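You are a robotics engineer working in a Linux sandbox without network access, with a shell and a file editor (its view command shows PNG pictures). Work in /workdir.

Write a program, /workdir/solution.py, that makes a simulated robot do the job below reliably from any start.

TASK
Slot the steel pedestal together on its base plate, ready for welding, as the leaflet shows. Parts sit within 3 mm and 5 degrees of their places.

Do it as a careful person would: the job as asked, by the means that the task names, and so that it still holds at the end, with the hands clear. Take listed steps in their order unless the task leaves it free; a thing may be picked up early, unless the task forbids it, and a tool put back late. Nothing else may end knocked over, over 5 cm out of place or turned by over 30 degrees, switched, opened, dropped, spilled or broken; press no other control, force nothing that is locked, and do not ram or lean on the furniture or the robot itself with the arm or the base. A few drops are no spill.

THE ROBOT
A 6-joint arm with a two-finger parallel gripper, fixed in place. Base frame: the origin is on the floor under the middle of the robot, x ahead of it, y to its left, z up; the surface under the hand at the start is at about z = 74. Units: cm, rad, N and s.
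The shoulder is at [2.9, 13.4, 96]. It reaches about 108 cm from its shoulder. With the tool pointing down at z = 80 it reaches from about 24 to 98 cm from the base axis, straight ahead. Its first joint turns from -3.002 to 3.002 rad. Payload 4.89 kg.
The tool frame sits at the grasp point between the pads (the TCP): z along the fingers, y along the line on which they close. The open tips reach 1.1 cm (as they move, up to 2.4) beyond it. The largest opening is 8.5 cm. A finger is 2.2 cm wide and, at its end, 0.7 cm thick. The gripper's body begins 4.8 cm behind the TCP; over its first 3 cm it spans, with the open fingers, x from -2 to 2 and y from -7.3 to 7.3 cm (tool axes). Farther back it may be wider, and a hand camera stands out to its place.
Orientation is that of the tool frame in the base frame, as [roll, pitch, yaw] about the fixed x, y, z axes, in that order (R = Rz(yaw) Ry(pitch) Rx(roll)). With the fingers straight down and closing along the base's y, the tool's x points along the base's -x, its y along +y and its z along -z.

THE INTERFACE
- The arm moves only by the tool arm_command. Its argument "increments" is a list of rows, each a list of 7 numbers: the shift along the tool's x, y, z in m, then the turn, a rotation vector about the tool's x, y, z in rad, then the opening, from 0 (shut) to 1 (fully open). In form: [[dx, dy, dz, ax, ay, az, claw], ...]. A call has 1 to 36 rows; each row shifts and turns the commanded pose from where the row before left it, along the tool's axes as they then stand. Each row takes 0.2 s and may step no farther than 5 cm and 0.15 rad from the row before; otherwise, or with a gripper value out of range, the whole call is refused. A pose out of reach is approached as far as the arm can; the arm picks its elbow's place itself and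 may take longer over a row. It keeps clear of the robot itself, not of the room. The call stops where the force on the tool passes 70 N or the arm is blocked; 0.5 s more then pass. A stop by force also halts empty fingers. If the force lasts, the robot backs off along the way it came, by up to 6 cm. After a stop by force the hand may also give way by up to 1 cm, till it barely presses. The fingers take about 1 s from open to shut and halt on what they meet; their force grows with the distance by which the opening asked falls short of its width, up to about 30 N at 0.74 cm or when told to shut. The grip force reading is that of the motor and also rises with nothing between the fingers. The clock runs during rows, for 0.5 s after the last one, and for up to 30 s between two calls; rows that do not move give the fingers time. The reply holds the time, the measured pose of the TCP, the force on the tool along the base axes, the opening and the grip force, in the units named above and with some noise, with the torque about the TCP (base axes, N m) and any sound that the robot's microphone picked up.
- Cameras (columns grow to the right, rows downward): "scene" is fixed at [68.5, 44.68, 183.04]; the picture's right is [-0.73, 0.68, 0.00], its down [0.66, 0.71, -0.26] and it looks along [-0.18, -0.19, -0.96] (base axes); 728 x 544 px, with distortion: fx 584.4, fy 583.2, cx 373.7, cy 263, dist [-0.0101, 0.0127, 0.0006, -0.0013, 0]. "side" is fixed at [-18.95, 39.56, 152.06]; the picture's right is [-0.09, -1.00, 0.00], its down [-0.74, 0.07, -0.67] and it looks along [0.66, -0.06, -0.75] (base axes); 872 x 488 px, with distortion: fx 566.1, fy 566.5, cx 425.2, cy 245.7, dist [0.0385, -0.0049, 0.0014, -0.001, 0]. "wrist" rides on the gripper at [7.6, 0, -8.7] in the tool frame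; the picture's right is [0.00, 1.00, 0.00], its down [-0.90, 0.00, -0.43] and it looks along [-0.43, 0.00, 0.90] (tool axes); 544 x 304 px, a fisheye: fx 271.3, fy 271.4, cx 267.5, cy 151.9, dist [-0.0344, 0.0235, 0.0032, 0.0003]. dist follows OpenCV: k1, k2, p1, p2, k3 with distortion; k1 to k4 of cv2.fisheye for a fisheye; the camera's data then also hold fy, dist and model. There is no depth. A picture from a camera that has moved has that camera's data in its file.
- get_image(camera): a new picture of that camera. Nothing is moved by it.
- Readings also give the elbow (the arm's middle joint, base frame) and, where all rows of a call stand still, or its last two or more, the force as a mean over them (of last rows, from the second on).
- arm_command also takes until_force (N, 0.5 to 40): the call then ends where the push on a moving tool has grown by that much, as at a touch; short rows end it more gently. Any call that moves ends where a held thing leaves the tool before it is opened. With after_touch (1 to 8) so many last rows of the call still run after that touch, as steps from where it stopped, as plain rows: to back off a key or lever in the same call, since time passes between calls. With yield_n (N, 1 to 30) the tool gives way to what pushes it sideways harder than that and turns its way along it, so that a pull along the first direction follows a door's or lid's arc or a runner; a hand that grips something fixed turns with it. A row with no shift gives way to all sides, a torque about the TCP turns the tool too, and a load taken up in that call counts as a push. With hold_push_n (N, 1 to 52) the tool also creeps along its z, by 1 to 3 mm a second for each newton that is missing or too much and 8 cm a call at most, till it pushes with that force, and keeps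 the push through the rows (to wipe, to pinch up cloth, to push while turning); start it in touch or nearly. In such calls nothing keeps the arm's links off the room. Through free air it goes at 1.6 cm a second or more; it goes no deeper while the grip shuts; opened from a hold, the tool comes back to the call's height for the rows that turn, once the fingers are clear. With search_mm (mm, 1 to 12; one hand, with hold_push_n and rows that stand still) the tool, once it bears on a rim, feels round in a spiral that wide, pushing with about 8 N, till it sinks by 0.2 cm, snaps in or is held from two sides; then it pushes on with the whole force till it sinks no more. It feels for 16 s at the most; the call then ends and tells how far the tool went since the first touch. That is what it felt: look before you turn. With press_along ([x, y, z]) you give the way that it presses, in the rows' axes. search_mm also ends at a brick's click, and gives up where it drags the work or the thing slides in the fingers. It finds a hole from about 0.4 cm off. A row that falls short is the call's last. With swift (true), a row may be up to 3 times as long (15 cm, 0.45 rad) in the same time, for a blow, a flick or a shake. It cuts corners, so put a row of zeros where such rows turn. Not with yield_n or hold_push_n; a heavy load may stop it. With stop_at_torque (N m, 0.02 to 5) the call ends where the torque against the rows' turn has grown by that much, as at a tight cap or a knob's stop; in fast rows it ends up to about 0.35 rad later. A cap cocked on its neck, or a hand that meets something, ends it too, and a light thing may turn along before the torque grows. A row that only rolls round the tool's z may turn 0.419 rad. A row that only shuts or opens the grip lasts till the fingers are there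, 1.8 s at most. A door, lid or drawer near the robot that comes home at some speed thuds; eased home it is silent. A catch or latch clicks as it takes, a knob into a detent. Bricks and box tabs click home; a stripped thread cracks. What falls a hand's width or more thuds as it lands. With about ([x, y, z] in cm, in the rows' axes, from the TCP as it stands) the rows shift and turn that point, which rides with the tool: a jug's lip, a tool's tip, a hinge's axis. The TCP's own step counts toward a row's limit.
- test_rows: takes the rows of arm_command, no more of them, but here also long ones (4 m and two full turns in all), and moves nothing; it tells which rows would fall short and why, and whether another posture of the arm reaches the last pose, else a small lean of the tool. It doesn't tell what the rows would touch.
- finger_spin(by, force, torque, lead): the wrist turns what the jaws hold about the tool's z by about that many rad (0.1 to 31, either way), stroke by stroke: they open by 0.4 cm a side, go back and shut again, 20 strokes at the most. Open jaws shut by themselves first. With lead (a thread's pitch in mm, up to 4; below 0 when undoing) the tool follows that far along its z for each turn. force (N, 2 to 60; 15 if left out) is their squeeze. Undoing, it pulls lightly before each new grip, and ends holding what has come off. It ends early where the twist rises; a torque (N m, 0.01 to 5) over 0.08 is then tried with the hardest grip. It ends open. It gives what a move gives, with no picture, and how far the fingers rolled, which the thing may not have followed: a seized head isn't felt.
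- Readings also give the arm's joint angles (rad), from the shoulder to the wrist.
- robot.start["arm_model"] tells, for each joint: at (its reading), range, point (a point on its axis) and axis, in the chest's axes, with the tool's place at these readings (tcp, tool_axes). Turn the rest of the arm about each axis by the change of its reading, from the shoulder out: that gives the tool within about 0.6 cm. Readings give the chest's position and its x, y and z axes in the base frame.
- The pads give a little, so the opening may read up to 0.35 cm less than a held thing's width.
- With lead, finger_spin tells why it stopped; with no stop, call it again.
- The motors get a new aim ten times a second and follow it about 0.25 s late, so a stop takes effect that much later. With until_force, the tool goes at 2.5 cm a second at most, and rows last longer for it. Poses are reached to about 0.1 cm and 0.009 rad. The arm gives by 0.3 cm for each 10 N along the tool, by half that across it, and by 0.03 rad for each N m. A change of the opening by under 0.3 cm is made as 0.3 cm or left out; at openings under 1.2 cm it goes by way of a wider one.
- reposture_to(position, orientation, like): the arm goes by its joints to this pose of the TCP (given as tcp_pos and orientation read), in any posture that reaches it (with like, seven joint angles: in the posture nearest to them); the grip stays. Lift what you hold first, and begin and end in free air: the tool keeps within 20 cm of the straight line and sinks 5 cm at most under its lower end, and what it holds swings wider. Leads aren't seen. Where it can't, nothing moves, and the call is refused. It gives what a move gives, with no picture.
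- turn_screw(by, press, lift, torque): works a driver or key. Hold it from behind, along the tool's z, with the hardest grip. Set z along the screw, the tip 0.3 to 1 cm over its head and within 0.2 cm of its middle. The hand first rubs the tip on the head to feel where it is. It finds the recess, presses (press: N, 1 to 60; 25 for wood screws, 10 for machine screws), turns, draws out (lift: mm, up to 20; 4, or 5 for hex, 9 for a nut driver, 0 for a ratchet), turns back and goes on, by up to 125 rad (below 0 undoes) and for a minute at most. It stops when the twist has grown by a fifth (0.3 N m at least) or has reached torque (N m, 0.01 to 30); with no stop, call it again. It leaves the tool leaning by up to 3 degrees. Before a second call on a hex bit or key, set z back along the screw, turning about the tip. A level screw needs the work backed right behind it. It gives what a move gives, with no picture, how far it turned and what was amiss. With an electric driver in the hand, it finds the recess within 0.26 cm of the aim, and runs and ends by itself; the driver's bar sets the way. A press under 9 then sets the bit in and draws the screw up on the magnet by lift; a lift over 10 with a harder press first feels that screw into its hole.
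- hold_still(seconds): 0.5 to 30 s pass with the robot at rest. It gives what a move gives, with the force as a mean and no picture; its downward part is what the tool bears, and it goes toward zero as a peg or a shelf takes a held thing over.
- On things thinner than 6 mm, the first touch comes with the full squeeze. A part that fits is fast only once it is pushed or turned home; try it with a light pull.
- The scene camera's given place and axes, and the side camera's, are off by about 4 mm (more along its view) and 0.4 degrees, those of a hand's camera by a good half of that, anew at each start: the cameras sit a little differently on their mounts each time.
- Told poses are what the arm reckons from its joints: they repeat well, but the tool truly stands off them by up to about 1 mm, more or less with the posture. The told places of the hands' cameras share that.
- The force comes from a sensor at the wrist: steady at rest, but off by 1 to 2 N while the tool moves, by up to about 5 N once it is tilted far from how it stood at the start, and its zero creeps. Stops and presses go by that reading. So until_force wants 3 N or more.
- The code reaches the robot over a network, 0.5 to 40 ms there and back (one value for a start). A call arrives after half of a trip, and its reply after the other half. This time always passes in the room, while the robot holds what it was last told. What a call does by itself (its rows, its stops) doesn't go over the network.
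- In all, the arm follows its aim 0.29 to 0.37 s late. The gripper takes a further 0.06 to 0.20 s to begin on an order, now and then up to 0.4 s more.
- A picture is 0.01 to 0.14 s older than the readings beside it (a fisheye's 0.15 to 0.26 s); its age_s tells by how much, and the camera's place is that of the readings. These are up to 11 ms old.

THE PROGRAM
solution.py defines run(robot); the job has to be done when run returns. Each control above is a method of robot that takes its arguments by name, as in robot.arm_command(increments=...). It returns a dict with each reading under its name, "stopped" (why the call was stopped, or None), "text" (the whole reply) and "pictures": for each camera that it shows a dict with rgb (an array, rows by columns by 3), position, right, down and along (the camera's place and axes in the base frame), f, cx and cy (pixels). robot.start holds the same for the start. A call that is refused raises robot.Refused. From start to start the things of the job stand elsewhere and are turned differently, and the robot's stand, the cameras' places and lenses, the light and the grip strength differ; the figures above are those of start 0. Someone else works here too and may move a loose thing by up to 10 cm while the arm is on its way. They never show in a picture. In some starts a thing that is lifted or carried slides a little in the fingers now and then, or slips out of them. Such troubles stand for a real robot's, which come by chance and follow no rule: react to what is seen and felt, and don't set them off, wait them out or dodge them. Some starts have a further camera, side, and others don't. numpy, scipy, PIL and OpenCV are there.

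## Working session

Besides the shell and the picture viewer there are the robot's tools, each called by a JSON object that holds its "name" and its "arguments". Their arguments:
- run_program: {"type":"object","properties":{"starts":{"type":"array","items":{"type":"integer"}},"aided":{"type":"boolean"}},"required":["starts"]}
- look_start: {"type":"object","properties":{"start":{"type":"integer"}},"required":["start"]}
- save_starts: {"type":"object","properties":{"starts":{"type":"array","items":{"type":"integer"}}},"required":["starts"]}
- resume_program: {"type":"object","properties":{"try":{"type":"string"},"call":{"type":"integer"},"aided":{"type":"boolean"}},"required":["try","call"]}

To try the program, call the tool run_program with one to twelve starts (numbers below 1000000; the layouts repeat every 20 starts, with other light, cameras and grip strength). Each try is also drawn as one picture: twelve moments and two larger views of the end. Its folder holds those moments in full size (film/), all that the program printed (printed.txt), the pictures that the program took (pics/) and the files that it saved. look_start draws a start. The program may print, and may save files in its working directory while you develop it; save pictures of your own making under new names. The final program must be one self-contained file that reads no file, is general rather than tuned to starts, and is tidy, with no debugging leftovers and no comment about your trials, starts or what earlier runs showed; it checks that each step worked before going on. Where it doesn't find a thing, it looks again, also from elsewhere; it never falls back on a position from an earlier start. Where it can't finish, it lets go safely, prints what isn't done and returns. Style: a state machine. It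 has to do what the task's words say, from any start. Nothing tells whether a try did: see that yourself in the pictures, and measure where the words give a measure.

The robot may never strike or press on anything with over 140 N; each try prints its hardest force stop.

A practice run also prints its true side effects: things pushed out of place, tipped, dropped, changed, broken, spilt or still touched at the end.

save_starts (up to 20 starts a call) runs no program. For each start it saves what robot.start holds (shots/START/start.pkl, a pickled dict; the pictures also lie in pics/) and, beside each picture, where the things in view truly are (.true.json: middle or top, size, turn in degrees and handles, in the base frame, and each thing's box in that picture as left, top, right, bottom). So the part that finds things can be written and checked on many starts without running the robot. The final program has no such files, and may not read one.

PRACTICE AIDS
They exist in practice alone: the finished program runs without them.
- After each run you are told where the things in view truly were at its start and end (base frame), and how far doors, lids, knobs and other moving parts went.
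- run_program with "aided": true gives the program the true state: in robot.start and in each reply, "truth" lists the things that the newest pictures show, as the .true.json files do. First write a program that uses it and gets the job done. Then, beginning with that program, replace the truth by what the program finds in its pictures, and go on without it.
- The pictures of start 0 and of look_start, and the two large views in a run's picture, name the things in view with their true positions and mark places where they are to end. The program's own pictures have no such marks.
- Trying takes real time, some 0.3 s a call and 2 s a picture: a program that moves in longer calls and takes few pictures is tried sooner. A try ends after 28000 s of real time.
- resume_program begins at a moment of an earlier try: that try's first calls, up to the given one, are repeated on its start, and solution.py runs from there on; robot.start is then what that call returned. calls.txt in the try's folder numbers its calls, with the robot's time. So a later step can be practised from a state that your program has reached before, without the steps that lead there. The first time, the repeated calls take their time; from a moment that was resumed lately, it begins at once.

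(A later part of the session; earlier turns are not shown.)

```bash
    def probe(self, hand, ways, enough, bottom):
        """Lowers the part at places ever farther round the hand's, till the hand gets down far enough."""
        arm, top = self.arm, self.arm.pose[2, 3] + 0.4
        offsets = sorted(product(np.arange(-4, 5) * 0.11, repeat=len(ways)), key=norm)[:29]
        for offset in offsets:
            spot = shifted(at_height(hand, top), *np.dot(offset, ways))
            arm.move(at_height(arm.aim, top), spot, step=0.8, still=1)
            arm.settle(spot)
            touched = arm.feel(at_height(arm.aim, bottom), 5, step=0.2)
            if enough < arm.pose[2, 3] < top - 0.65 < enough + self.part.kind.depth:
                arm.feel(at_height(arm.aim, bottom), 14, step=0.2)
            if arm.pose[2, 3] < enough:
                return touched
        return False

    # ---- states

    def survey(self):
        """Finds the fixture and the leaflet; looks from further places while it doesn't."""
        arm, attempt = self.arm, self.count("survey")
        if attempt > 4:
            return self.finish
        arm.move(at_height(arm.aim, HIGH))
        if attempt:
            bearing = (0.7, 0.0, 1.4, -0.7)[attempt - 1]
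            lookout = pose_of(yaw=bearing) @ hand_at(45, 0, BENCH_HEIGHT + HIGH + 5, 0)
            arm.move(*arm.turning(arm.aim, inv(arm.frame) @ lookout, [0.33, 0.67, 1]), still=2)
            self.overview += [arm.look(camera) for camera in ("wrist", *arm.fixed_cameras)]
        fixture, score = find_fixture([picture.posed(pose_of(z=-BENCH_HEIGHT) @ arm.frame @ picture.pose)
                                       for picture in self.overview])
        if score < 0.6:
            return self.survey
        self.rebase(inv(arm.frame) @ pose_of(z=BENCH_HEIGHT) @ fixture)
        arm.move(*arm.turning(arm.aim, hand_at(0, -8, HIGH, QUARTER, 0.2), [0.33, 0.67, 1]), still=2)
        self.overview += [arm.look(camera) for camera in ("wrist", *arm.fixed_cameras)]
        self.world.leaflet, score = find_leaflet(self.overview)
        return self.calibrate if score > 0.15 else self.survey

    def rebase(self, change):
        self.arm.rebase(change)
        self.overview = [picture.posed(inv(change) @ picture.pose) for picture in self.overview]
        if self.world.leaflet is not None:
            self.world.leaflet = inv(change) @ self.world.leaflet

    def calibrate(self):
        """Measures the base plate and how the wrist camera sits, from several sides and a touch."""
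        arm, middle = self.arm, (0, 0, BASE_TOP)
        arm.mount, arm.opening = np.eye(4), FULL_OPENING
        pictures = []

        def take(heading, distance, aside=0.0):
            self.travel(shifted(looking_at(middle, np.radians(heading), distance), x=aside))
            pictures.append(arm.look())

        def views(numbers, outline=BASE_OUTLINE):
            plate_edges = placed(pose_of(*numbers[:4]), outline)
            return [(picture.posed(picture.pose @ pose_of(*numbers[4:])), plate_edges) for picture in pictures]

        take(90, 28)
        spread = [3, 3, 0.3, 0.1] + [0] * 6
        numbers, _ = fit_edges(lambda numbers: views(numbers, BASE_RIM), [*middle] + [0] * 7, spread, not_bench, (24, 12, 6))
        numbers, share = fit_edges(views, numbers, spread, dull_steel, (5, 3, 2))
        if share < 0.5:
            return self.survey
        middle = (*numbers[:2], BASE_TOP)
        for side in ((0, 25), (0, 19), (90, 21, -13), (90, 21, 13), (170, 25), (170, 19), (90, 18)):
            take(*side)
        arm.find_bias()
        arm.grip(0)
        reach = finger_reach(0)
        tips_down = hand_at(*middle[:2], BASE_TOP + reach, QUARTER)
        arm.move(shifted(tips_down, z=1.5))
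        if not arm.feel(shifted(tips_down, z=-1.5), 4, step=0.1):
            return self.survey
        numbers[2] = arm.pose[2, 3] - reach
        arm.move(shifted(arm.aim, z=3))
        spread = [3, 3, 0, 0.1, 1, 1, 1, 0.02, 0.02, 0.02]
        numbers, share = fit_edges(views, numbers, spread, dull_steel, (8, 5, 3, 2, 1.5))
        if share < 0.6:
            return self.survey
        arm.mount = pose_of(*numbers[4:])
        self.rebase(pose_of(*numbers[:4]) @ pose_of(z=-BASE_TOP))
        self.begin_search(RACKS[1])
        return self.choose

    def choose(self):
        """Looks for what is missing; then takes the next part in the leaflet's order."""
        world = self.world
        kinds = [seat.kind for seat in world.empty if seat.kind not in self.given_up]
        if not kinds:
            return self.finish
        wanted = [kind for kind in kinds if self.missing(kind)]
        self.leads = [lead for lead in self.leads if lead.kind in wanted or wanted and not lead.kind]
        if self.leads:
            self.lead = max(self.leads, key=lambda lead: lead.promise)
            self.leads.remove(self.lead)
            return self.examine if self.lead.kind else self.scan
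        kind = kinds[0]
        if self.count(kind) < 8 + 4 * len(kind.seats):
            for self.part in [part for part in world.loose if part.kind is kind]:
                self.plan = world.plan(self.part)
                if self.plan:
                    return self.approach
        self.given_up.append(kind)
        return self.choose if ORDER.index(kind) > ORDER.index(TOP_PLATE) else self.finish

    def scan(self):
        """Looks over a stretch of the bench and notes what resembles a missing part."""
        place = self.lead.place
        for picture, kind in product(self.view(place, [self.lead.heading], 29), filter(self.missing, ORDER)):
            noted = []
            for score, part in sightings(picture, kind, place, 13, self.world.known_above(place[2])):
                spot = np.array([*part.middle[:2], place[2]])
                if score > 0.4 and len(noted) < 4 and all(norm(spot - lead.place) > 2.5 for lead in noted):
                    noted.append(Lead(score, spot, kind))
            self.leads += noted
        return self.choose

    def examine(self):
        """Follows up a lead."""
        kind, place = self.lead.kind, self.lead.place
        self.leads = [lead for lead in self.leads if lead.kind is not kind or norm(lead.place - place) > 1.2]
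        part = self.find(kind, place)
        if part and any(part.sits_at(seat.pose) for seat in self.world.empty if seat.kind is kind):
            seat = next(seat for seat in self.world.empty if seat.kind is kind and part.sits_at(seat.pose))
            self.world.empty.remove(seat)
            self.world.seated.append(seat)
        elif part:
            self.world.loose.insert(0, part)
        return self.choose

    def approach(self):
        """Comes to the part and measures it afresh, since it may have been moved."""
        arm, part, grip = self.arm, self.part, self.plan.grip
        arm.opening = SCOOP_OPENING if self.plan.scoop else grip.opening
        hand = scoop_poses(part, grip)[0] if self.plan.scoop else part.pose @ grip.hand
        self.travel(hand @ pose_of(z=-4.5), TRAVEL)
        found, share = measure([arm.look()], part, ON_THE_LEVEL)
        shift = carried(inv(part.pose), found.middle) - part.kind.centre
        edge_on = part.rest == UPRIGHT and part.kind not in (TOP_PLATE, *RINGS)
        if share < 0.35 or (abs(shift[1]) > 0.25 if edge_on else norm(shift) > 0.4):
            self.lose(part.middle)
            return self.choose
        if not edge_on and part.rest == UPRIGHT:
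            part.pose = found.pose
        return self.scoop if self.plan.scoop else self.grasp

    def scoop(self):
        """Lifts a flat plate's top edge with one finger, grips it and swings it upright."""
        arm, part, grip = self.arm, self.part, self.plan.grip
        under, lifted = scoop_poses(part, grip)
        arm.settle(under @ pose_of(z=-4.5))
        arm.feel(under, 5, step=0.3)
        if norm((arm.pose - under)[:3, 3]) > 0.5:
            raise Trouble("the finger did not get under the plate")
        arm.move(lifted, step=0.25)
        self.close(grip)
        held = inv(lifted) @ raised(part, SCOOP_SLOPE)
        swing = [shifted(raised(part, angle) @ inv(held), z=0.6) for angle in np.linspace(SCOOP_SLOPE, QUARTER, 12)]
        arm.move(*swing, still=1)
        if not arm.feel(shifted(arm.aim, z=-2), 4, step=0.15):
            raise Trouble("the plate did not come to stand")
        part.pose = raised(part, QUARTER)
        arm.grip(grip.width + RELEASE_GAP)
        return self.grasp

    def close(self, grip):
        self.arm.grip(0)
        if abs(self.arm.width - grip.width) > 0.3:
            raise Trouble("the grip missed")

    def grasp(self):
        """Goes in along the fingers, closes them and lifts the part clear."""
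        arm, grip = self.arm, self.plan.grip
        hand = self.part.pose @ grip.hand
        start = hand @ pose_of(z=(inv(hand) @ arm.pose)[2, 3] + 0.3)
        arm.move(start, still=1)
        arm.settle(start)
        growth = finger_reach(grip.width) - finger_reach(arm.opening)
        if grip.shallow:
            arm.move(hand @ pose_of(z=-0.8), step=0.6)
        touched = arm.feel(hand @ pose_of(z=(growth + 0.3) * grip.shallow), 5, step=0.1 if grip.shallow else 0.5)
        if (inv(hand) @ arm.pose)[2, 3] < -0.5:
            raise Trouble("the fingers met something")
        if touched or grip.shallow:
            arm.move(arm.pose @ pose_of(z=-growth))
        self.close(grip)
        x, _, z = (inv(arm.pose) @ hand)[:3, 3]
        self.held = pose_of(x, 0, z) @ inv(grip.hand)
        arm.move(shifted(arm.aim, z=2), step=0.5)
        return self.carry

    def carry(self):
        """Takes the part to just over its goal."""
        arm, world, goal = self.arm, self.world, self.plan.goal
        if goal not in world.empty:
            self.travel(shifted(goal.pose @ inv(self.held), z=3.2))
            return self.set_down
        entry = 5.1 if goal.kind in (RIB, END_PLATE) else goal.kind.depth
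        self.travel(shifted(goal.pose @ inv(self.held), z=entry + 3.2))
        before, picture = goal.middle, arm.look()
        if not self.follow_base(picture):
            self.travel(hand_at(0, -4, 28, QUARTER))
            if not self.follow_base(arm.look()) or self.count("base") > 3:
                return self.finish
            return self.carry
        if norm(goal.middle - before) > 1:
            return self.carry
        if goal.kind is TOP_PLATE:
            found, share = measure([picture], Part(TOP_PLATE, arm.pose @ self.held), (0.3, 0.3, 0.3, 0.01, 0.05, 0.05))
            if share > 0.6:
                self.held = inv(arm.pose) @ found.pose
        return self.insert

    def insert(self):
        """Touches down beside the opening, which shows how the part has slid, and then feels it home."""
        arm, seat = self.arm, self.plan.goal
        kind, hand = seat.kind, seat.pose @ inv(self.held)
        along, across, home = seat.pose[:3, 0], seat.pose[:3, 1], hand[2, 3]
        aside = self.world.base[:3, 1] if kind in (RIB, TOP_PLATE) else (seat.pose - self.world.base)[:3, 3] * (1, 1, 0)
        hover = arm.aim[2, 3]
        beside = shifted(hand, *0.6 * aside / norm(aside))
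        if self.probe(beside, [across], home + kind.depth + MOST_SLIDE, home + kind.depth - 1.5):
            home = arm.pose[2, 3] - kind.depth
            if self.probe(hand, [along] if kind is RIB else [along, across], home + 0.2, home - 0.6):
                return self.release
        arm.move(at_height(arm.aim, hover), step=0.8)
        return self.put_aside

    def put_aside(self):
        """Finds a place to put the held part down, so that it can be gripped anew."""
        part = Part(self.part.kind, self.arm.pose @ self.held)
        self.plan = self.world.pair(part, [(0, self.plan.grip)], self.world.spots(self.part, part.rest), self.part)
        return self.carry if self.plan else self.finish

    def set_down(self):
        self.arm.feel(shifted(self.plan.goal.pose @ inv(self.held), z=-0.8), 4, step=0.15)
        return self.release

    def release(self):
        arm, world, goal = self.arm, self.world, self.plan.goal
        arm.grip(self.plan.grip.width + RELEASE_GAP)
        if goal in world.empty:
            world.loose.remove(self.part)
            world.empty.remove(goal)
            world.seated.append(goal)
            self.part = self.held = None
        else:
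            self.lose(goal.middle)
        arm.move(arm.aim @ pose_of(z=-4), step=1.0)
        return self.inspect if goal in world.seated else self.choose

    def inspect(self):
        """Checks that the part has stayed in its seat."""
        arm, world, seat = self.arm, self.world, self.plan.goal
        arm.move(shifted(arm.aim, z=4), still=2)
        found, share = measure([arm.look()], seat, ON_THE_LEVEL)
        if share < 0.35 or not found.sits_at(seat.pose):
            found = self.find(seat.kind, np.array([*seat.middle[:2], seat.bottom]), seat)
            if found and not found.sits_at(seat.pose):
                world.seated.remove(seat)
                world.empty.append(seat)
                world.empty.sort(key=lambda seat: ORDER.index(seat.kind))
                world.loose.insert(0, found)
        return self.choose

    def recover(self):
        """Gets clear after a trouble. A part that is still held goes on; any other is looked for anew."""
        arm = self.arm
        if self.count("recover") > 25:
            return self.finish
        if self.held is not None and abs(arm.width - self.plan.grip.width) < 0.3:
            arm.move(shifted(arm.aim, z=6), step=1.0)
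            return self.carry if self.count(self.part) < 2 else self.put_aside
        if self.part in self.world.loose:
            self.lose(arm.pose[:3, 3], self.part.middle)
        arm.grip(min(FULL_OPENING, max(arm.width + RELEASE_GAP, arm.opening)))
        arm.move(arm.aim @ pose_of(z=-4), step=1.0)
        return self.choose if self.leads or self.tries["survey"] == 0 or self.world.leaflet is not None else self.survey

    def finish(self):
        """Puts down what is still held and takes the hand clear."""
        arm = self.arm
        if self.held is not None:
            arm.send([at_height(arm.aim, 2.5)], 0.3, until_force=4)
            arm.grip(min(FULL_OPENING, arm.width + RELEASE_GAP))
        arm.send([at_height(arm.aim, max(arm.aim[2, 3], 22))], 2.0)
        return None


def run(robot):
    Job(robot).run()
EOF
sed -i 's/from dataclasses import dataclass$/from dataclasses import dataclass, replace/' src/p1_base.py
cat > src/dev.py <<'EOF'


# ======== development hooks (not part of the program)
import time as _time, io as _io
_buf = _io.StringIO(); _print = print
def print(*a): _print(*a, file=_buf)
_J = {}
def _r(a, n=2): return np.round(np.array(a, float), n).tolist()
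def _ypr(P): return _r(np.degrees(Rotation.from_matrix(P[:3, :3]).as_euler("xyz"))[::-1], 1)
def _desc(p): return p and f"{p.kind.name} {_r(p.middle)} ypr {_ypr(p.pose)}"
def _hand(P): return f"{_r(P[:3, 3], 1)} lean {np.degrees(np.arccos(np.clip(-P[2, 2], -1, 1))):.0f} twist {np.degrees(_J['job'].arm.twist(P)):.0f}"
def _wrap(name, show, cls=None):
    f = getattr(cls, name) if cls else globals()[name]
    def g(*a, **k):
        r = f(*a, **k); s = show(r, a)
        if s is not None: print("    ", name, s)
        return r
    if cls: setattr(cls, name, g)
    else: globals()[name] = g
_wrap("fit_edges", lambda r, a: (_r(r[0], 3), round(float(r[1]), 2)) if _J["state"] in ("calibrate", "approach", "carry", "inspect") else None)
_wrap("find_fixture", lambda r, a: (_r(r[0][:3, 3]), _ypr(r[0]), round(float(r[1]), 2)))
_wrap("find_leaflet", lambda r, a: (_r(r[0][:3, 3]), _ypr(r[0]), round(float(r[1]), 2)))
_wrap("sightings", lambda r, a: (a[1].name, [(round(float(s), 2), _r(p.middle[:2], 0), round(p.rest, 1)) for s, p in r[:5]]) if _J["state"] == "scan" else None)
_wrap("find", lambda r, a: (a[1].name, _r(a[2], 1), _desc(r), r and _true(r)), Job)
_wrap("plan", lambda r, a: (_desc(a[1]), r and ("scoop" if r.scoop else "", "pick", _hand(a[1].pose @ r.grip.hand), "w", r.grip.width, "tips", _r(r.grip.tips[:3, 3]), "to", _desc(r.goal), _hand(r.goal.pose @ r.grip.hand))), Planner)
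_wrap("move_base", lambda r, a: (_r(a[1][:2, 3]), _ypr(a[1])[0]), Planner)
_wrap("find_bias", lambda r, a: _r(a[0].bias, 3), Arm)
def _true(part):
    J = _J["job"]; T = _J.get("truth")
    c = [(carried(inv(J.arm.frame), t["centre"]), t) for t in T or [] if part.kind.name in t["name"]]
    if not c: return ""
    q, t = min(c, key=lambda c: norm(c[0] - part.middle))
    return f"TRUE-exp {_r(q - part.middle)} at {_r(q)} yaw {t['yaw']} tilt {t['tilt']}"
class _Spy:
    def __init__(s, r): s._r = r; s.n = 0; s.log = []
    def __getattr__(s, k):
        v = getattr(s._r, k)
        if k in ("start", "Refused") or not callable(v): return v
        def f(**kw):
            if k == "arm_command" and "inject" in _J: kw = _J["inject"](kw)
            o = v(**kw); s.n += 1; J = _J.get("job")
            if k == "test_rows":
                if o.get("would fall short"): print("     test_rows:", str(o["would fall short"])[:200])
            elif k == "get_image" and J:
                A = J.arm; p = J.part or (J.plan and J.plan.goal if _J["state"] == "inspect" else None); _J["truth"] = o.get("truth")
                s.log.append(dict(n=s.n, cam=kw["camera"], frame=A.frame.copy(), mount=A.mount.copy(), tcp=A.pose, held=None if J.held is None else J.held.copy(), state=_J.get("state"),
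                                  kind=p and p.kind.name, part=p and p.pose.copy(), truth=o.get("truth"), width=A.width, leaflet=J.world.leaflet))
                msg = _true(Part(p.kind, A.pose @ J.held) if J.held is not None else p) if p else ""
                print(f"   [{s.n}] pic {kw['camera']} tcp {_r(A.pose[:3, 3])} {msg}")
            elif J and (o.get("stopped") or "until_force" in kw or norm(o["contact_force"][:2]) > 5 or _J["state"] in ("scoop", "release")):
                P = inv(J.arm.frame) @ pose_of(*(o["tcp_pos"] + J.arm.bias), *o["orientation"][::-1])
                print(f"   [{s.n}] t={o['clock']} {kw.get('until_force', '')} at {_r(P[:3, 3])} F {o['contact_force']} M {o['moment']} w {o['width']} | {str(o['stopped']).split(';')[0].replace('stopped in row','r').replace('the force on the tool changed by as much as was asked','F')}")
            return o
        return f
def _state(name):
    f = getattr(Job, name)
    def g(self):
        _J["state"] = name
        if name != "choose": print(f"== {name} {self.part.kind.name if self.part else ''} call {self.arm.robot.n} t={self.arm.reading.get('clock')} w={self.arm.width}" + (f" lead {self.lead.promise:.2f} {_r(self.lead.place, 1)}" if name in ("scan", "examine") else ""))
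        return f(self)
    setattr(Job, name, g)
for _n in "survey calibrate choose scan examine approach scoop grasp carry insert put_aside set_down release inspect recover finish".split():
    if hasattr(Job, _n): _state(_n)
_probe = Job.probe
def _pr(s, hand, ways, enough, bottom):
    n = s.arm.robot.n; r = _probe(s, hand, ways, enough, bottom)
    print("     PROBE", s.part.kind.name, r, "off", _r((s.arm.pose - hand)[:3, 3]), "calls", s.arm.robot.n - n); return r
Job.probe = _pr
def run(robot):
    import pickle, traceback
    spy = _Spy(robot); job = _J["job"] = Job(spy); t = _time.time(); _J["state"] = ""
    try:
        if "setup" in _J: _J["setup"](job)
        job.run()
    except Exception: print("CRASH", traceback.format_exc())
    print("END real", round(_time.time() - t), "s; calls", spy.n, "pics", len(spy.log), "left", [s.kind.name for s in job.world.empty])
    pickle.dump(spy.log, open("log.pkl", "wb"))
    open("full.txt", "w").write(_buf.getvalue())
    _print("\n".join(l[:130] for l in _buf.getvalue().split("\n") if l.startswith(("trouble", "END", "not done", "CRASH", "Trace", "  File", "NOTE")) or "Error" in l)[-1200:])
EOF
cat > build.sh <<'EOF'
#!/bin/bash
# build.sh dev [extra files] | final
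cd /workdir; cat src/p[1-9]_*.py > solution.py
if [ "$1" != final ]; then cat src/dev.py >> solution.py; shift; for f in "$@"; do cat $f >> solution.py; done; fi
python3 -c "import ast;ast.parse(open('solution.py').read())" && wc -l solution.py
EOF
./build.sh dev
cat > pl.py <<'EOF'
exec(open('lg.py').read())
import time
class FakeRobot:
    start=dict(tcp_pos=[50,24,97],orientation=[3.141,0,-3.141],width=8.5,pictures={})
    Refused=ValueError
    def test_rows(self,increments): return {}
def world(name):
    L=pickle.load(open(f'runs/{name}/log.pkl','rb')); e=L[-1]
    arm=Arm(FakeRobot()); arm.frame=e['frame']; arm.aim=hand_at(0,-5,20,QUARTER); W=Planner(arm); W.leaflet=e['leaflet']; return W
def hd(W,P): return f"{P[:3,3].round(1)} h{np.degrees(np.arctan2(-P[0,1],P[1,1])):.0f} lean{np.degrees(np.arccos(np.clip(-P[2,2],-1,1))):.0f} tw{np.degrees(W.arm.twist(P)):.0f}"
def show(W,part,plan):
    if not plan: return 'NO PLAN'
    return f"{'SCOOP ' if plan.scoop else ''}tips{plan.grip.tips[:3,3].round(2)} w{plan.grip.width} pick {hd(W,part.pose@plan.grip.hand)} -> {plan.goal.middle.round(1)} {hd(W,plan.goal.pose@plan.grip.hand)}"
def seat(W,part,plan): W.loose.remove(part); W.empty.remove(plan.goal); W.seated.append(plan.goal)
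if __name__=='__main__':
  for name in sys.argv[1:]:
    W=world(name)
    W.loose+=[Part(k,pose_of(x,y,z)@k.resting(0)) for k,x,y,z in ((BUSH,2,-10,0),(BUSH,50,12,0),(BOSS,39,-3.5,.5),(BOSS,25,-18,0),(BOSS,46,3,0),(BOSS,33,22,0))]
    while W.empty:
        part=next(p for p in W.loose if p.kind is W.empty[0].kind); t=time.time(); plan=W.plan(part); t1=time.time()
        print(part.kind.name,show(W,part,plan),round(t1-t,2),end=' ')
        W.arm.aim=shifted(part.pose@plan.grip.hand,z=2); W.arm.opening=0
        R=W.route(shifted(plan.goal.pose@plan.grip.hand,z=(5.1 if part.kind in(RIB,END_PLATE) else part.kind.depth)+3.2),0,part,inv(plan.grip.hand))
        print('rows',len(R),'zmax',R[:,2,3].max().round(1),'y',R[:,1,3].min().round(),R[:,1,3].max().round(),round(time.time()-t1,2))
        seat(W,part,plan)
EOF
python3 pl.py 010_start3
```

```text
1454 solution.py
long web tips[ 0.   0.  -3.2] w0.4 pick [-28.    2.    5.6] h180 lean0 tw-75 -> [0.  2.  3.3] [-0.   2.   5.2] h-0 lean0 tw79 0.09 rows 31 zmax 9.6 y -12.0 2.0 0.32
long web tips[ 0.   0.  -3.2] w0.4 pick [-28.    7.    5.6] h180 lean0 tw-76 -> [ 0.  -2.   3.3] [-0.  -2.   5.2] h-0 lean0 tw78 0.07 rows 29 zmax 13.3 y -2.0 7.0 0.36
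cross rib tips[ 0.   0.  -3.2] w0.4 pick [24.5 -3.   4.6] h-0 lean0 tw55 -> [ 5.5 -0.   3.5] [ 5.5 -0.   5.2] h90 lean0 tw-16 0.1 rows 16 zmax 13.5 y -3.0 -0.0 0.08
cross rib tips[ 0.   0.  -3.2] w0.4 pick [24.5  2.   4.6] h-0 lean0 tw58 -> [ 0.  -0.   3.5] [-0.  -0.   5.2] h90 lean0 tw-11 0.04 rows 16 zmax 13.5 y -0.0 2.0 0.07
cross rib tips[ 0.   0.  -3.2] w0.4 pick [24.5  7.   4.6] h-0 lean0 tw60 -> [-5.5 -0.   3.5] [-5.5 -0.   5.2] h90 lean0 tw-6 0.07 rows 21 zmax 13.5 y -0.0 12.0 0.14
end plate tips[ 0.   0.  -3.2] w0.4 pick [-23.   -5.    5.6] h180 lean0 tw-78 -> [-7.8  0.   3. ] [-7.8 -0.   5.2] h90 lean0 tw-3 0.05 rows 16 zmax 13.5 y -5.0 -0.0 0.04
end plate tips[ 0.   0.  -3.2] w0.4 pick [-33.   -5.    5.6] h180 lean0 tw-69 -> [7.8 0.  3. ] [ 7.8 -0.   5.2] h90 lean0 tw-19 0.05 rows 21 zmax 13.5 y -12.0 -0.0 0.05
top plate tips[ 1.7   0.   -1.05] w5.6 pick [ 31.2 -11.    3.8] h-0 lean0 tw45 -> [0.  0.  6.2] [1.7 0.  7.4] h-0 lean0 tw77 0.06 rows 17 zmax 11.1 y -12.0 0.0 0.07
wide bush tips[ 0.    0.   -1.35] w2.5 pick [  2.  -10.    3.5] h70 lean0 tw4 -> [2.8 0.  6.8] [2.8 0.  9.1] h80 lean0 tw-4 0.51 rows 8 zmax 13.2 y -10.0 0.0 0.07
wide bush tips[ 0.    0.   -1.35] w2.5 pick [50.  12.   3.5] h50 lean0 tw-3 -> [-2.8  0.   6.8] [-2.8 -0.   9.1] h80 lean0 tw2 0.48 rows 25 zmax 13.2 y -0.0 12.0 0.05
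lifting lug tips[ 0.    0.   -2.99] w0.4 pick [-24.  -11.5   4.1] h180 lean0 tw-75 -> [-7.   0.   7.9] [-7.  -0.   9.2] h90 lean0 tw-4 0.04 rows 16 zmax 12.9 y -12.0 -0.0 0.03
lifting lug tips[ 0.    0.   -2.99] w0.4 pick [-32.  -11.5   4.1] h180 lean0 tw-67 -> [7.  0.  7.9] [ 7.  -0.   9.2] h90 lean0 tw-18 0.04 rows 21 zmax 12.9 y -12.0 -0.0 0.04
corner boss tips[ 0.   0.  -0.8] w2.0 pick [39.  -3.5  4.6] h40 lean0 tw5 -> [10.3  5.2  1.4] [10.3  5.2  4.2] h50 lean0 tw21 0.81 rows 12 zmax 8.6 y -4.0 5.0 0.04
corner boss tips[ 0.    0.   -1.35] w2.0 pick [ 25.  -18.    3.5] h70 lean0 tw-26 -> [10.3 -5.2  1.4] [10.3 -5.2  3.6] h120 lean0 tw-53 0.63 rows 8 zmax 8.0 y -18.0 -5.0 0.04
corner boss tips[ 0.    0.   -1.35] w2.0 pick [46.   3.   3.5] h40 lean0 tw4 -> [-10.3  -5.2   1.4] [-10.3  -5.2   3.6] h60 lean0 tw29 0.54 rows 26 zmax 9.7 y -12.0 3.0 0.16
corner boss tips[ 0.    0.   -1.35] w2.0 pick [33.  22.   3.5] h60 lean0 tw0 -> [-10.3   5.2   1.4] [-10.3   5.2   3.6] h120 lean0 tw-31 0.41 rows 19 zmax 8.0 y 5.0 22.0 0.06
```

```bash
cd /workdir && ls && wc -l src/* && cat build.sh && cat src/p1_base.py src/p2_find.py
```

```text
build.sh
cam.py
cw.py
edge.py
exp7.py
fit1.py
fit2.py
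fit3.py
fit4.py
fit5.py
he7.npy
ins.py
lg.py
mont.py
off.py
pics
pl.py
q1.py
q2.py
q3.py
r1.py
r2.py
r3.py
r4.py
r5.py
r6.py
r7.py
runs
shots
solution.py
src
src_v1
src_v1b
start0
sum.py
t1.py
t2.py
truth.py
v
xbase.py
   79 src/dev.py
  281 src/p1_base.py
   80 src/p2_find.py
  203 src/p3_parts.py
  158 src/p4_arm.py
  245 src/p5_plan.py
  408 src/p6_job.py
 1454 total
#!/bin/bash
# build.sh dev [extra files] | final
cd /workdir; cat src/p[1-9]_*.py > solution.py
if [ "$1" != final ]; then cat src/dev.py >> solution.py; shift; for f in "$@"; do cat $f >> solution.py; done; fi
python3 -c "import ast;ast.parse(open('solution.py').read())" && wc -l solution.py
"""Slots the steel pedestal together on its base plate, in the leaflet's order.

Lengths are in cm. Poses are 4 x 4 matrices in the work frame: its origin lies on the bench under
the middle of the base plate, x runs along the plate, y away from the robot and z up. A part's own
frame sits in the middle of its top face, with x along its length.
"""
import copy
from collections import Counter
from dataclasses import dataclass, replace
from itertools import product

import cv2
import numpy as np
from numpy.linalg import inv, norm
from scipy.ndimage import map_coordinates, maximum_filter
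from scipy.spatial.transform import Rotation

QUARTER = np.pi / 2


# ---------------------------------------------------------------- poses

def pose_of(x=0.0, y=0.0, z=0.0, yaw=0.0, pitch=0.0, roll=0.0):
    pose = np.eye(4)
    pose[:3, :3] = Rotation.from_euler("xyz", [roll, pitch, yaw]).as_matrix()
    pose[:3, 3] = x, y, z
    return pose


def hand_at(x, y, z, heading, lean=0.0):
    """Fingers down, the camera's side toward heading, the tips leaning that way by lean."""
    return pose_of(x, y, z, heading, np.pi - lean)


def shifted(pose, x=0.0, y=0.0, z=0.0):
    moved = np.array(pose)
    moved[..., :3, 3] += x, y, z
    return moved


def at_height(pose, z):
    return shifted(pose, z=z - pose[2, 3])


def carried(pose, points):
    return np.asarray(points, float) @ pose[:3, :3].T + pose[:3, 3]


def turn_between(a, b):
    return Rotation.from_matrix(a[:3, :3].T @ b[:3, :3]).as_rotvec()


def poses_between(a, b, step, turn=0.14):
    """Evenly spaced poses from just after a up to b."""
    shift, spin = b[:3, 3] - a[:3, 3], turn_between(a, b)
    count = int(np.ceil(max(1, norm(shift) / step, norm(spin) / turn)))
    poses = []
    for share in np.arange(1, count + 1) / count:
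        pose = shifted(a, *shift * share)
        pose[:3, :3] = a[:3, :3] @ Rotation.from_rotvec(spin * share).as_matrix()
        poses.append(pose)
    return poses


def grid(xs, ys, z):
    x, y = np.meshgrid(xs, ys)
    return np.stack([x, y, np.full(x.shape, z)], -1)


# ---------------------------------------------------------------- pictures

def bright_metal(rgb):
    """High on the steel and brass parts, low on the bench and the racks."""
    return np.maximum(1.25 * rgb[..., 0] - 0.25 * rgb[..., 2], 0)


def dull_steel(rgb):
    """High on the base plate, low on the green bench and in dark openings."""
    return rgb[..., 0] - 0.4 * rgb[..., 1]


def bench(rgb):
    """1 on the green bench, 0 on anything else."""
    excess = (rgb[..., 1] - np.maximum(rgb[..., 0], rgb[..., 2])) / (rgb[..., 1] + 20)
    return np.clip((excess - 0.04) / 0.08, 0, 1)


def not_bench(rgb):
    return 100 * (1 - bench(rgb))


def paper(rgb):
    """1 on what is light and has little colour, 0 on anything else."""
    level = rgb.min(-1) / np.percentile(rgb.mean(-1), 90)
    return np.clip((level - 0.4) / 0.2, 0, 1) * (1 - bench(rgb))


class Picture:
    """A picture with its camera's lens and pose."""

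    def __init__(self, data):
        self.rgb = np.asarray(data["rgb"], np.float32)
        self.focal = np.array([data["f"], data.get("fy", data["f"])])
        self.centre = np.array([data["cx"], data["cy"]])
        self.lens = np.array(data.get("dist", np.zeros(5)), float)
        self.fisheye = data.get("model") == "fisheye"
        self.pose = pose_of(*data["position"])
        axes = np.array([data["right"], data["down"], data["along"]]).T
        self.pose[:3, :3] = Rotation.from_matrix(axes).as_matrix()

    @property
    def eye(self):
        return self.pose[:3, 3]

    def posed(self, pose):
        other = copy.copy(self)
        other.pose = pose
        return other

    def project(self, points):
        q = (np.asarray(points, float) - self.eye) @ self.pose[:3, :3]
        k = self.lens
        if self.fisheye:
            side = norm(q[..., :2], axis=-1) + 1e-9
            angle = np.minimum(np.arctan2(side, q[..., 2]), 1.5)
            bent = angle * np.polyval([*k[::-1], 1], angle ** 2)
            flat = q[..., :2] * (bent / side)[..., None]
        else:
            x, y = (np.clip(q[..., i] / np.maximum(q[..., 2], 1e-3), -1.3, 1.3) for i in (0, 1))
            r = x * x + y * y
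            gain = 1 + r * (k[0] + r * (k[1] + r * k[4]))
            flat = np.stack([x * gain + 2 * k[2] * x * y + k[3] * (r + 2 * x * x),
                             y * gain + 2 * k[3] * x * y + k[2] * (r + 2 * y * y)], -1)
        return flat * self.focal + self.centre

    def sample(self, image, points, outside=np.nan):
        """The image's values at a two-dimensional array of points."""
        pixels = self.project(points).astype(np.float32)
        return cv2.remap(image.astype(np.float32), pixels, None, cv2.INTER_LINEAR, borderValue=outside)

    def covered(self, boxes):
        """An image that is 1 where these boxes (pose, half sizes) show."""
        image = np.zeros(self.rgb.shape[:2], np.uint8)
        lattice = np.array(list(product(np.linspace(-1, 1, 5), repeat=3)))
        for pose, half in boxes:
            pixels = self.project(carried(pose, lattice * (half + 0.1)))
            cv2.fillConvexPoly(image, cv2.convexHull(np.rint(pixels).astype(np.int32)), 1)
        return image


# ---------------------------------------------------------------- outlines
# An outline is an array of rows: a point on an edge, the normal of the face that ends there and
# the normal of the face beyond.

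def side_normals(corners):
    sides = np.roll(corners, -1, 0) - corners
    return sides[:, ::-1] * [1, -1] / norm(sides, axis=1, keepdims=True)


def polygon(corners, spacing=0.45):
    """A level face whose corners run anticlockwise, or a hole in one if they run clockwise."""
    corners, rows = np.array(corners, float), []
    for a, b, normal in zip(corners, np.roll(corners, -1, 0), side_normals(corners)):
        count = int(np.ceil(norm(b - a) / spacing))
        rows += [(*(a + (b - a) * (i + 0.5) / count), 0, 0, 0, 1, *normal, 0) for i in range(count)]
    return np.array(rows)


def rectangle(x, y, length, width):
    return [(x + a * length / 2, y + b * width / 2) for a, b in ((-1, -1), (1, -1), (1, 1), (-1, 1))]


def slot(x, y, length, width):
    return polygon(rectangle(x, y, length, width)[::-1], 0.35)


def circle(x, y, radius, hole=False):
    angles = np.linspace(0, 2 * np.pi, 4 * int(2 + 4 * radius), endpoint=False)
    c, s, o, side = np.cos(angles), np.sin(angles), 0 * angles, -1 if hole else 1
    return np.c_[x + radius * c, y + radius * s, o, o, o, o + 1, side * c, side * s, o]


def placed(pose, outline):
    turn = pose[:3, :3].T
    return np.c_[carried(pose, outline[:, :3]), outline[:, 3:6] @ turn, outline[:, 6:] @ turn]


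def underside(outline, depth):
    return outline * [1, 1, 1, 1, 1, -1, 1, 1, 1] - np.eye(9)[2] * depth


def both_ways(*outlines):
    edges = np.vstack(outlines)
    return np.vstack([edges, edges[:, [0, 1, 2, 6, 7, 8, 3, 4, 5]]])


def slab(corners, thickness, holes=()):
    """All the edges of a level plate."""
    face, normals = np.vstack([polygon(corners), *holes]), side_normals(np.array(corners, float))
    uprights = [(*corner, -thickness / 2, *before, 0, *after, 0)
                for corner, before, after in zip(corners, np.roll(normals, 1, 0), normals)]
    return both_ways(face, underside(face, thickness), uprights)


def edge_frames(picture, outline):
    """Where the outline's points fall in the picture, and the unit normals off the face there."""
    points = outline[:, :3]
    pixels = picture.project(points)
    along = picture.project(points + 0.01 * np.cross(outline[:, 3:6], outline[:, 6:])) - pixels
    outward = picture.project(points + 0.01 * outline[:, 6:]) - pixels
    normals = along[:, ::-1] * [-1, 1] / (norm(along, axis=1, keepdims=True) + 1e-12)
    return pixels, normals * np.sign((normals * outward).sum(1, keepdims=True))


def find_edges(picture, outline, image, reach):
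    """Looks up to reach pixels across each point of the outline for a step down off the face."""
    pixels, normals = edge_frames(picture, outline)
    offsets = np.arange(-reach - 1, reach + 1.01, 0.25)
    spots = pixels[:, None] + normals[:, None] * offsets[None, :, None]
    smooth = cv2.GaussianBlur(image, (0, 0), max(0.5, reach / 5))
    profile = map_coordinates(smooth, [spots[..., 1], spots[..., 0]], order=3, mode="nearest")
    steps, offsets = profile[:, :-4] - profile[:, 4:], offsets[2:-2]
    peaks = steps * (steps == maximum_filter(steps, (1, 3))) * np.exp(-0.5 * (offsets / reach) ** 2)
    rows, best = np.arange(len(steps)), peaks[:, 1:-1].argmax(1) + 1
    before, peak, after = (steps[rows, best + i] for i in (-1, 0, 1))
    offset = offsets[best] + 0.125 * np.clip((before - after) / (before - 2 * peak + after - 1e-9), -2, 2)
    inside = ((pixels > 3) & (pixels < np.array(image.shape[::-1]) - 4)).all(1)
    found = inside & (peaks[rows, best] > 0) & (peak > 4 / max(1, reach / 4))
    return pixels + normals * offset[:, None], normals, found, inside


def fit_edges(views, guess, spread, channel, reaches):
    """Fits numbers to pictures: views(numbers) pairs each picture with the outline it should show.

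    Gives the numbers and the share of the outline's points in view that lie on an edge.
    """
    guess, spread = np.array(guess, float), np.maximum(spread, 1e-5)
    numbers, images = guess.copy(), [channel(picture.rgb) for picture, _ in views(guess)]

    def misses(trial):
        return np.concatenate([((picture.project(outline[:, :3]) - spots) * normals).sum(1)[found]
                               for (picture, outline), (spots, normals, found, _) in zip(views(trial), edges)])

    for reach in reaches:
        edges = [find_edges(*view, image, reach) for view, image in zip(views(numbers), images)]
        for _ in range(4):
            miss = misses(numbers)
            slopes = np.stack([(misses(numbers + step) - miss) / 1e-5 for step in np.eye(len(guess)) * 1e-5], 1)
            weighted = slopes.T / (1 + (miss / max(0.3, reach / 4)) ** 2)
            numbers -= np.linalg.solve(weighted @ slopes + np.diag(spread ** -2),
                                       weighted @ miss + (numbers - guess) / spread ** 2)
    return numbers, (abs(misses(numbers)) < 1).sum() / max(1, sum(inside.sum() for *_, inside in edges))


def match_outline(picture, channel, outline, place, radius, turn, boxes=()):
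    """Slides and turns an outline over what a picture shows round a place, leaving out the boxes.

    Gives the best fits as pairs of a score (1 at most) and the pose that takes the outline there.
    """
    cell, height = 0.15, outline[:, 2].mean()
    sight = np.array([*place[:2], height]) - picture.eye
    shear = np.outer(height - outline[:, 2], sight[:2] / sight[2])
    extent = norm(outline[:, :2], axis=1).max()
    half = int((extent + abs(shear).max()) / cell) + 2
    span = np.arange(-int(radius / cell) - half, int(radius / cell) + half + 1) * cell
    ground = grid(place[0] + span, place[1] + span, height)
    flat = cv2.GaussianBlur(picture.sample(np.log(channel(picture.rgb) + 30), ground), (0, 0), 0.9)
    slopes = np.nan_to_num(np.gradient(flat)[::-1]) * (1 - picture.sample(picture.covered(boxes), ground, 1))
    slopes /= norm(slopes, axis=0) + 0.04
    yaws = np.linspace(0, turn, int(turn * extent / 0.3) + 1, endpoint=False)
    scores = []
    for yaw in yaws:
        turned = placed(pose_of(yaw=yaw), outline)
        columns, rows = np.rint((turned[:, :2] + shear) / cell).astype(int).T + half
        kernels = np.zeros((2 * half + 1, 2 * half + 1, 2), np.float32)
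        np.add.at(kernels, (rows, columns), -turned[:, 6:8] / norm(turned[:, 6:8], axis=1).sum())
        scores.append(sum(cv2.matchTemplate(slopes[i], kernels[..., i], cv2.TM_CCORR) for i in (0, 1)))
    best, which = np.max(scores, 0), np.argmax(scores, 0)
    peaks = np.argwhere((best > 0.15) & (best == maximum_filter(best, 9)))
    fits = [(best[i, j], pose_of(*ground[i + half, j + half, :2], yaw=yaws[which[i, j]])) for i, j in peaks]
    return sorted(fits, key=lambda fit: -fit[0])[:8]


# ---------------------------------------------------------------- the bench

BENCH_HEIGHT = 74.0
BASE_TOP, RACK_TOP = 1.0, 1.4
BASE = (0.0, 0.0, 24.0, 14.0)
RACKS = ((-28.0, -3.0, 21.0, 25.0), (29.5, -3.0, 24.0, 25.0))
CORNERS = ((-10.3, 5.2), (10.3, 5.2), (-10.3, -5.2), (10.3, -5.2))
BASE_RIM = polygon(rectangle(*BASE), 1.0)
BASE_BORDER = np.vstack([BASE_RIM] + [circle(x, y, 0.72, hole=True) for x, y in CORNERS])
BASE_OUTLINE = np.vstack([BASE_BORDER] + [slot(x, y, 2.03, 0.44) for x in (-3, 3) for y in (-2, 2)]
                         + [slot(x, 0, 0.44, 2.03) for x in (-7.77, 7.77)])
LEAFLET_WIDTH, LEAFLET_HEIGHT, LEAFLET_LEAN, LEAFLET_FOOT = 42.0, 30.5, np.radians(30), 17.0


def block(x, y, length, width, top):
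    """A box (pose, half sizes) that reaches from under the bench's top up to that height."""
    return pose_of(x, y, top - 5), np.array([length / 2, width / 2, 5])


BENCH_BOX, BASE_BOX = block(0, 0, 400, 400, 0), block(*BASE, BASE_TOP)
RACK_BOXES = ([block(*rack, RACK_TOP) for rack in RACKS] + [block(x, -11, 1.2, 5.0, 2.4) for x in (24, 35)]
              + [block(x, -14, 1.2, 1.2, 1.9) for x in (-37, -19, 19, 40)])


def leaflet_boxes(leaflet):
    sheet = leaflet @ pose_of(roll=-LEAFLET_LEAN) @ pose_of(z=LEAFLET_HEIGHT / 2)
    return [(sheet, np.array([LEAFLET_WIDTH, 0.6, LEAFLET_HEIGHT]) / 2),
            (leaflet @ pose_of(0, LEAFLET_FOOT / 2), np.array([LEAFLET_WIDTH, LEAFLET_FOOT, 1.0]) / 2),
            (leaflet @ pose_of(0, 12.5, 7), np.array([LEAFLET_WIDTH, 9, 14]) / 2)]


def find_fixture(pictures):
    """The pose of the base plate and its two racks as gaps in the bench's green, and a score."""
    cell = 0.5
    xs, ys = np.arange(-70, 160, cell), np.arange(-140, 140, cell)
    ground = grid(xs, ys, BASE_TOP)
    green = np.max([picture.sample(bench(picture.rgb), ground, 0) for picture in pictures], 0)
    span = np.arange(-48, 48.1, cell)
    points = grid(span, span, 0)
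    best = (-1, None)
    for yaw in np.radians(np.arange(0, 360, 1.5)):
        local = carried(pose_of(yaw=-yaw), points)
        outside = np.min([np.maximum(abs(local[..., 0] - x) - length / 2, abs(local[..., 1] - y) - width / 2)
                          for x, y, length, width in (BASE, *RACKS)], 0)
        margin, face = (outside > 0) & (outside < 2.5), (outside < 0) & (outside > -4)
        scores = cv2.filter2D(green, -1, margin / margin.sum() - face / face.sum(), borderType=cv2.BORDER_CONSTANT)
        row, column = np.unravel_index(scores.argmax(), scores.shape)
        if scores[row, column] > best[0]:
            best = (scores[row, column], pose_of(xs[column], ys[row], 0, yaw))
    return best[1], best[0]


def leaflet_border(inset):
    """Points round the leaflet's sheet, that far inside its edge, from the middle of its foot."""
    half = LEAFLET_WIDTH / 2 - inset
    flat = ([(x, y) for x in np.linspace(-19, 19, 12) for y in (inset, LEAFLET_HEIGHT - inset)]
            + [(x, y) for x in (-half, half) for y in np.linspace(2, LEAFLET_HEIGHT - 2, 10)])
    return np.array([(x, y * np.sin(LEAFLET_LEAN), y * np.cos(LEAFLET_LEAN)) for x, y in flat])


def find_leaflet(pictures):
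    """The pose of the standing leaflet, from its light outline in the pictures, and a score."""
    images = [cv2.GaussianBlur(paper(picture.rgb) - 0.5 * bench(picture.rgb), (0, 0), 1.5) for picture in pictures]

    def search(xs, ys, yaws, inset):
        feet = grid(xs, ys, 0).reshape(-1, 1, 3)
        best = (-np.inf,)
        for yaw in yaws:
            inner, outer = (feet + carried(pose_of(yaw=yaw), leaflet_border(s * inset)) for s in (1, -1))
            scores = sum(np.nan_to_num(picture.sample(image, inner) - picture.sample(image, outer)).mean(1)
                         for picture, image in zip(pictures, images))
            best = max(best, (scores.max() / len(pictures), *feet[scores.argmax(), 0, :2], yaw))
        return best

    score, x, y, yaw = search(np.arange(-50, 51, 2.0), np.arange(0, 41, 2.0), np.radians(np.arange(-60, 61, 4)), 2.0)
    near = np.arange(-3, 3.1, 0.4)
    score, x, y, yaw = search(x + near, y + near, yaw + np.radians(np.arange(-5, 5.1, 1)), 0.8)
    return pose_of(x, y, 0, yaw), score
```

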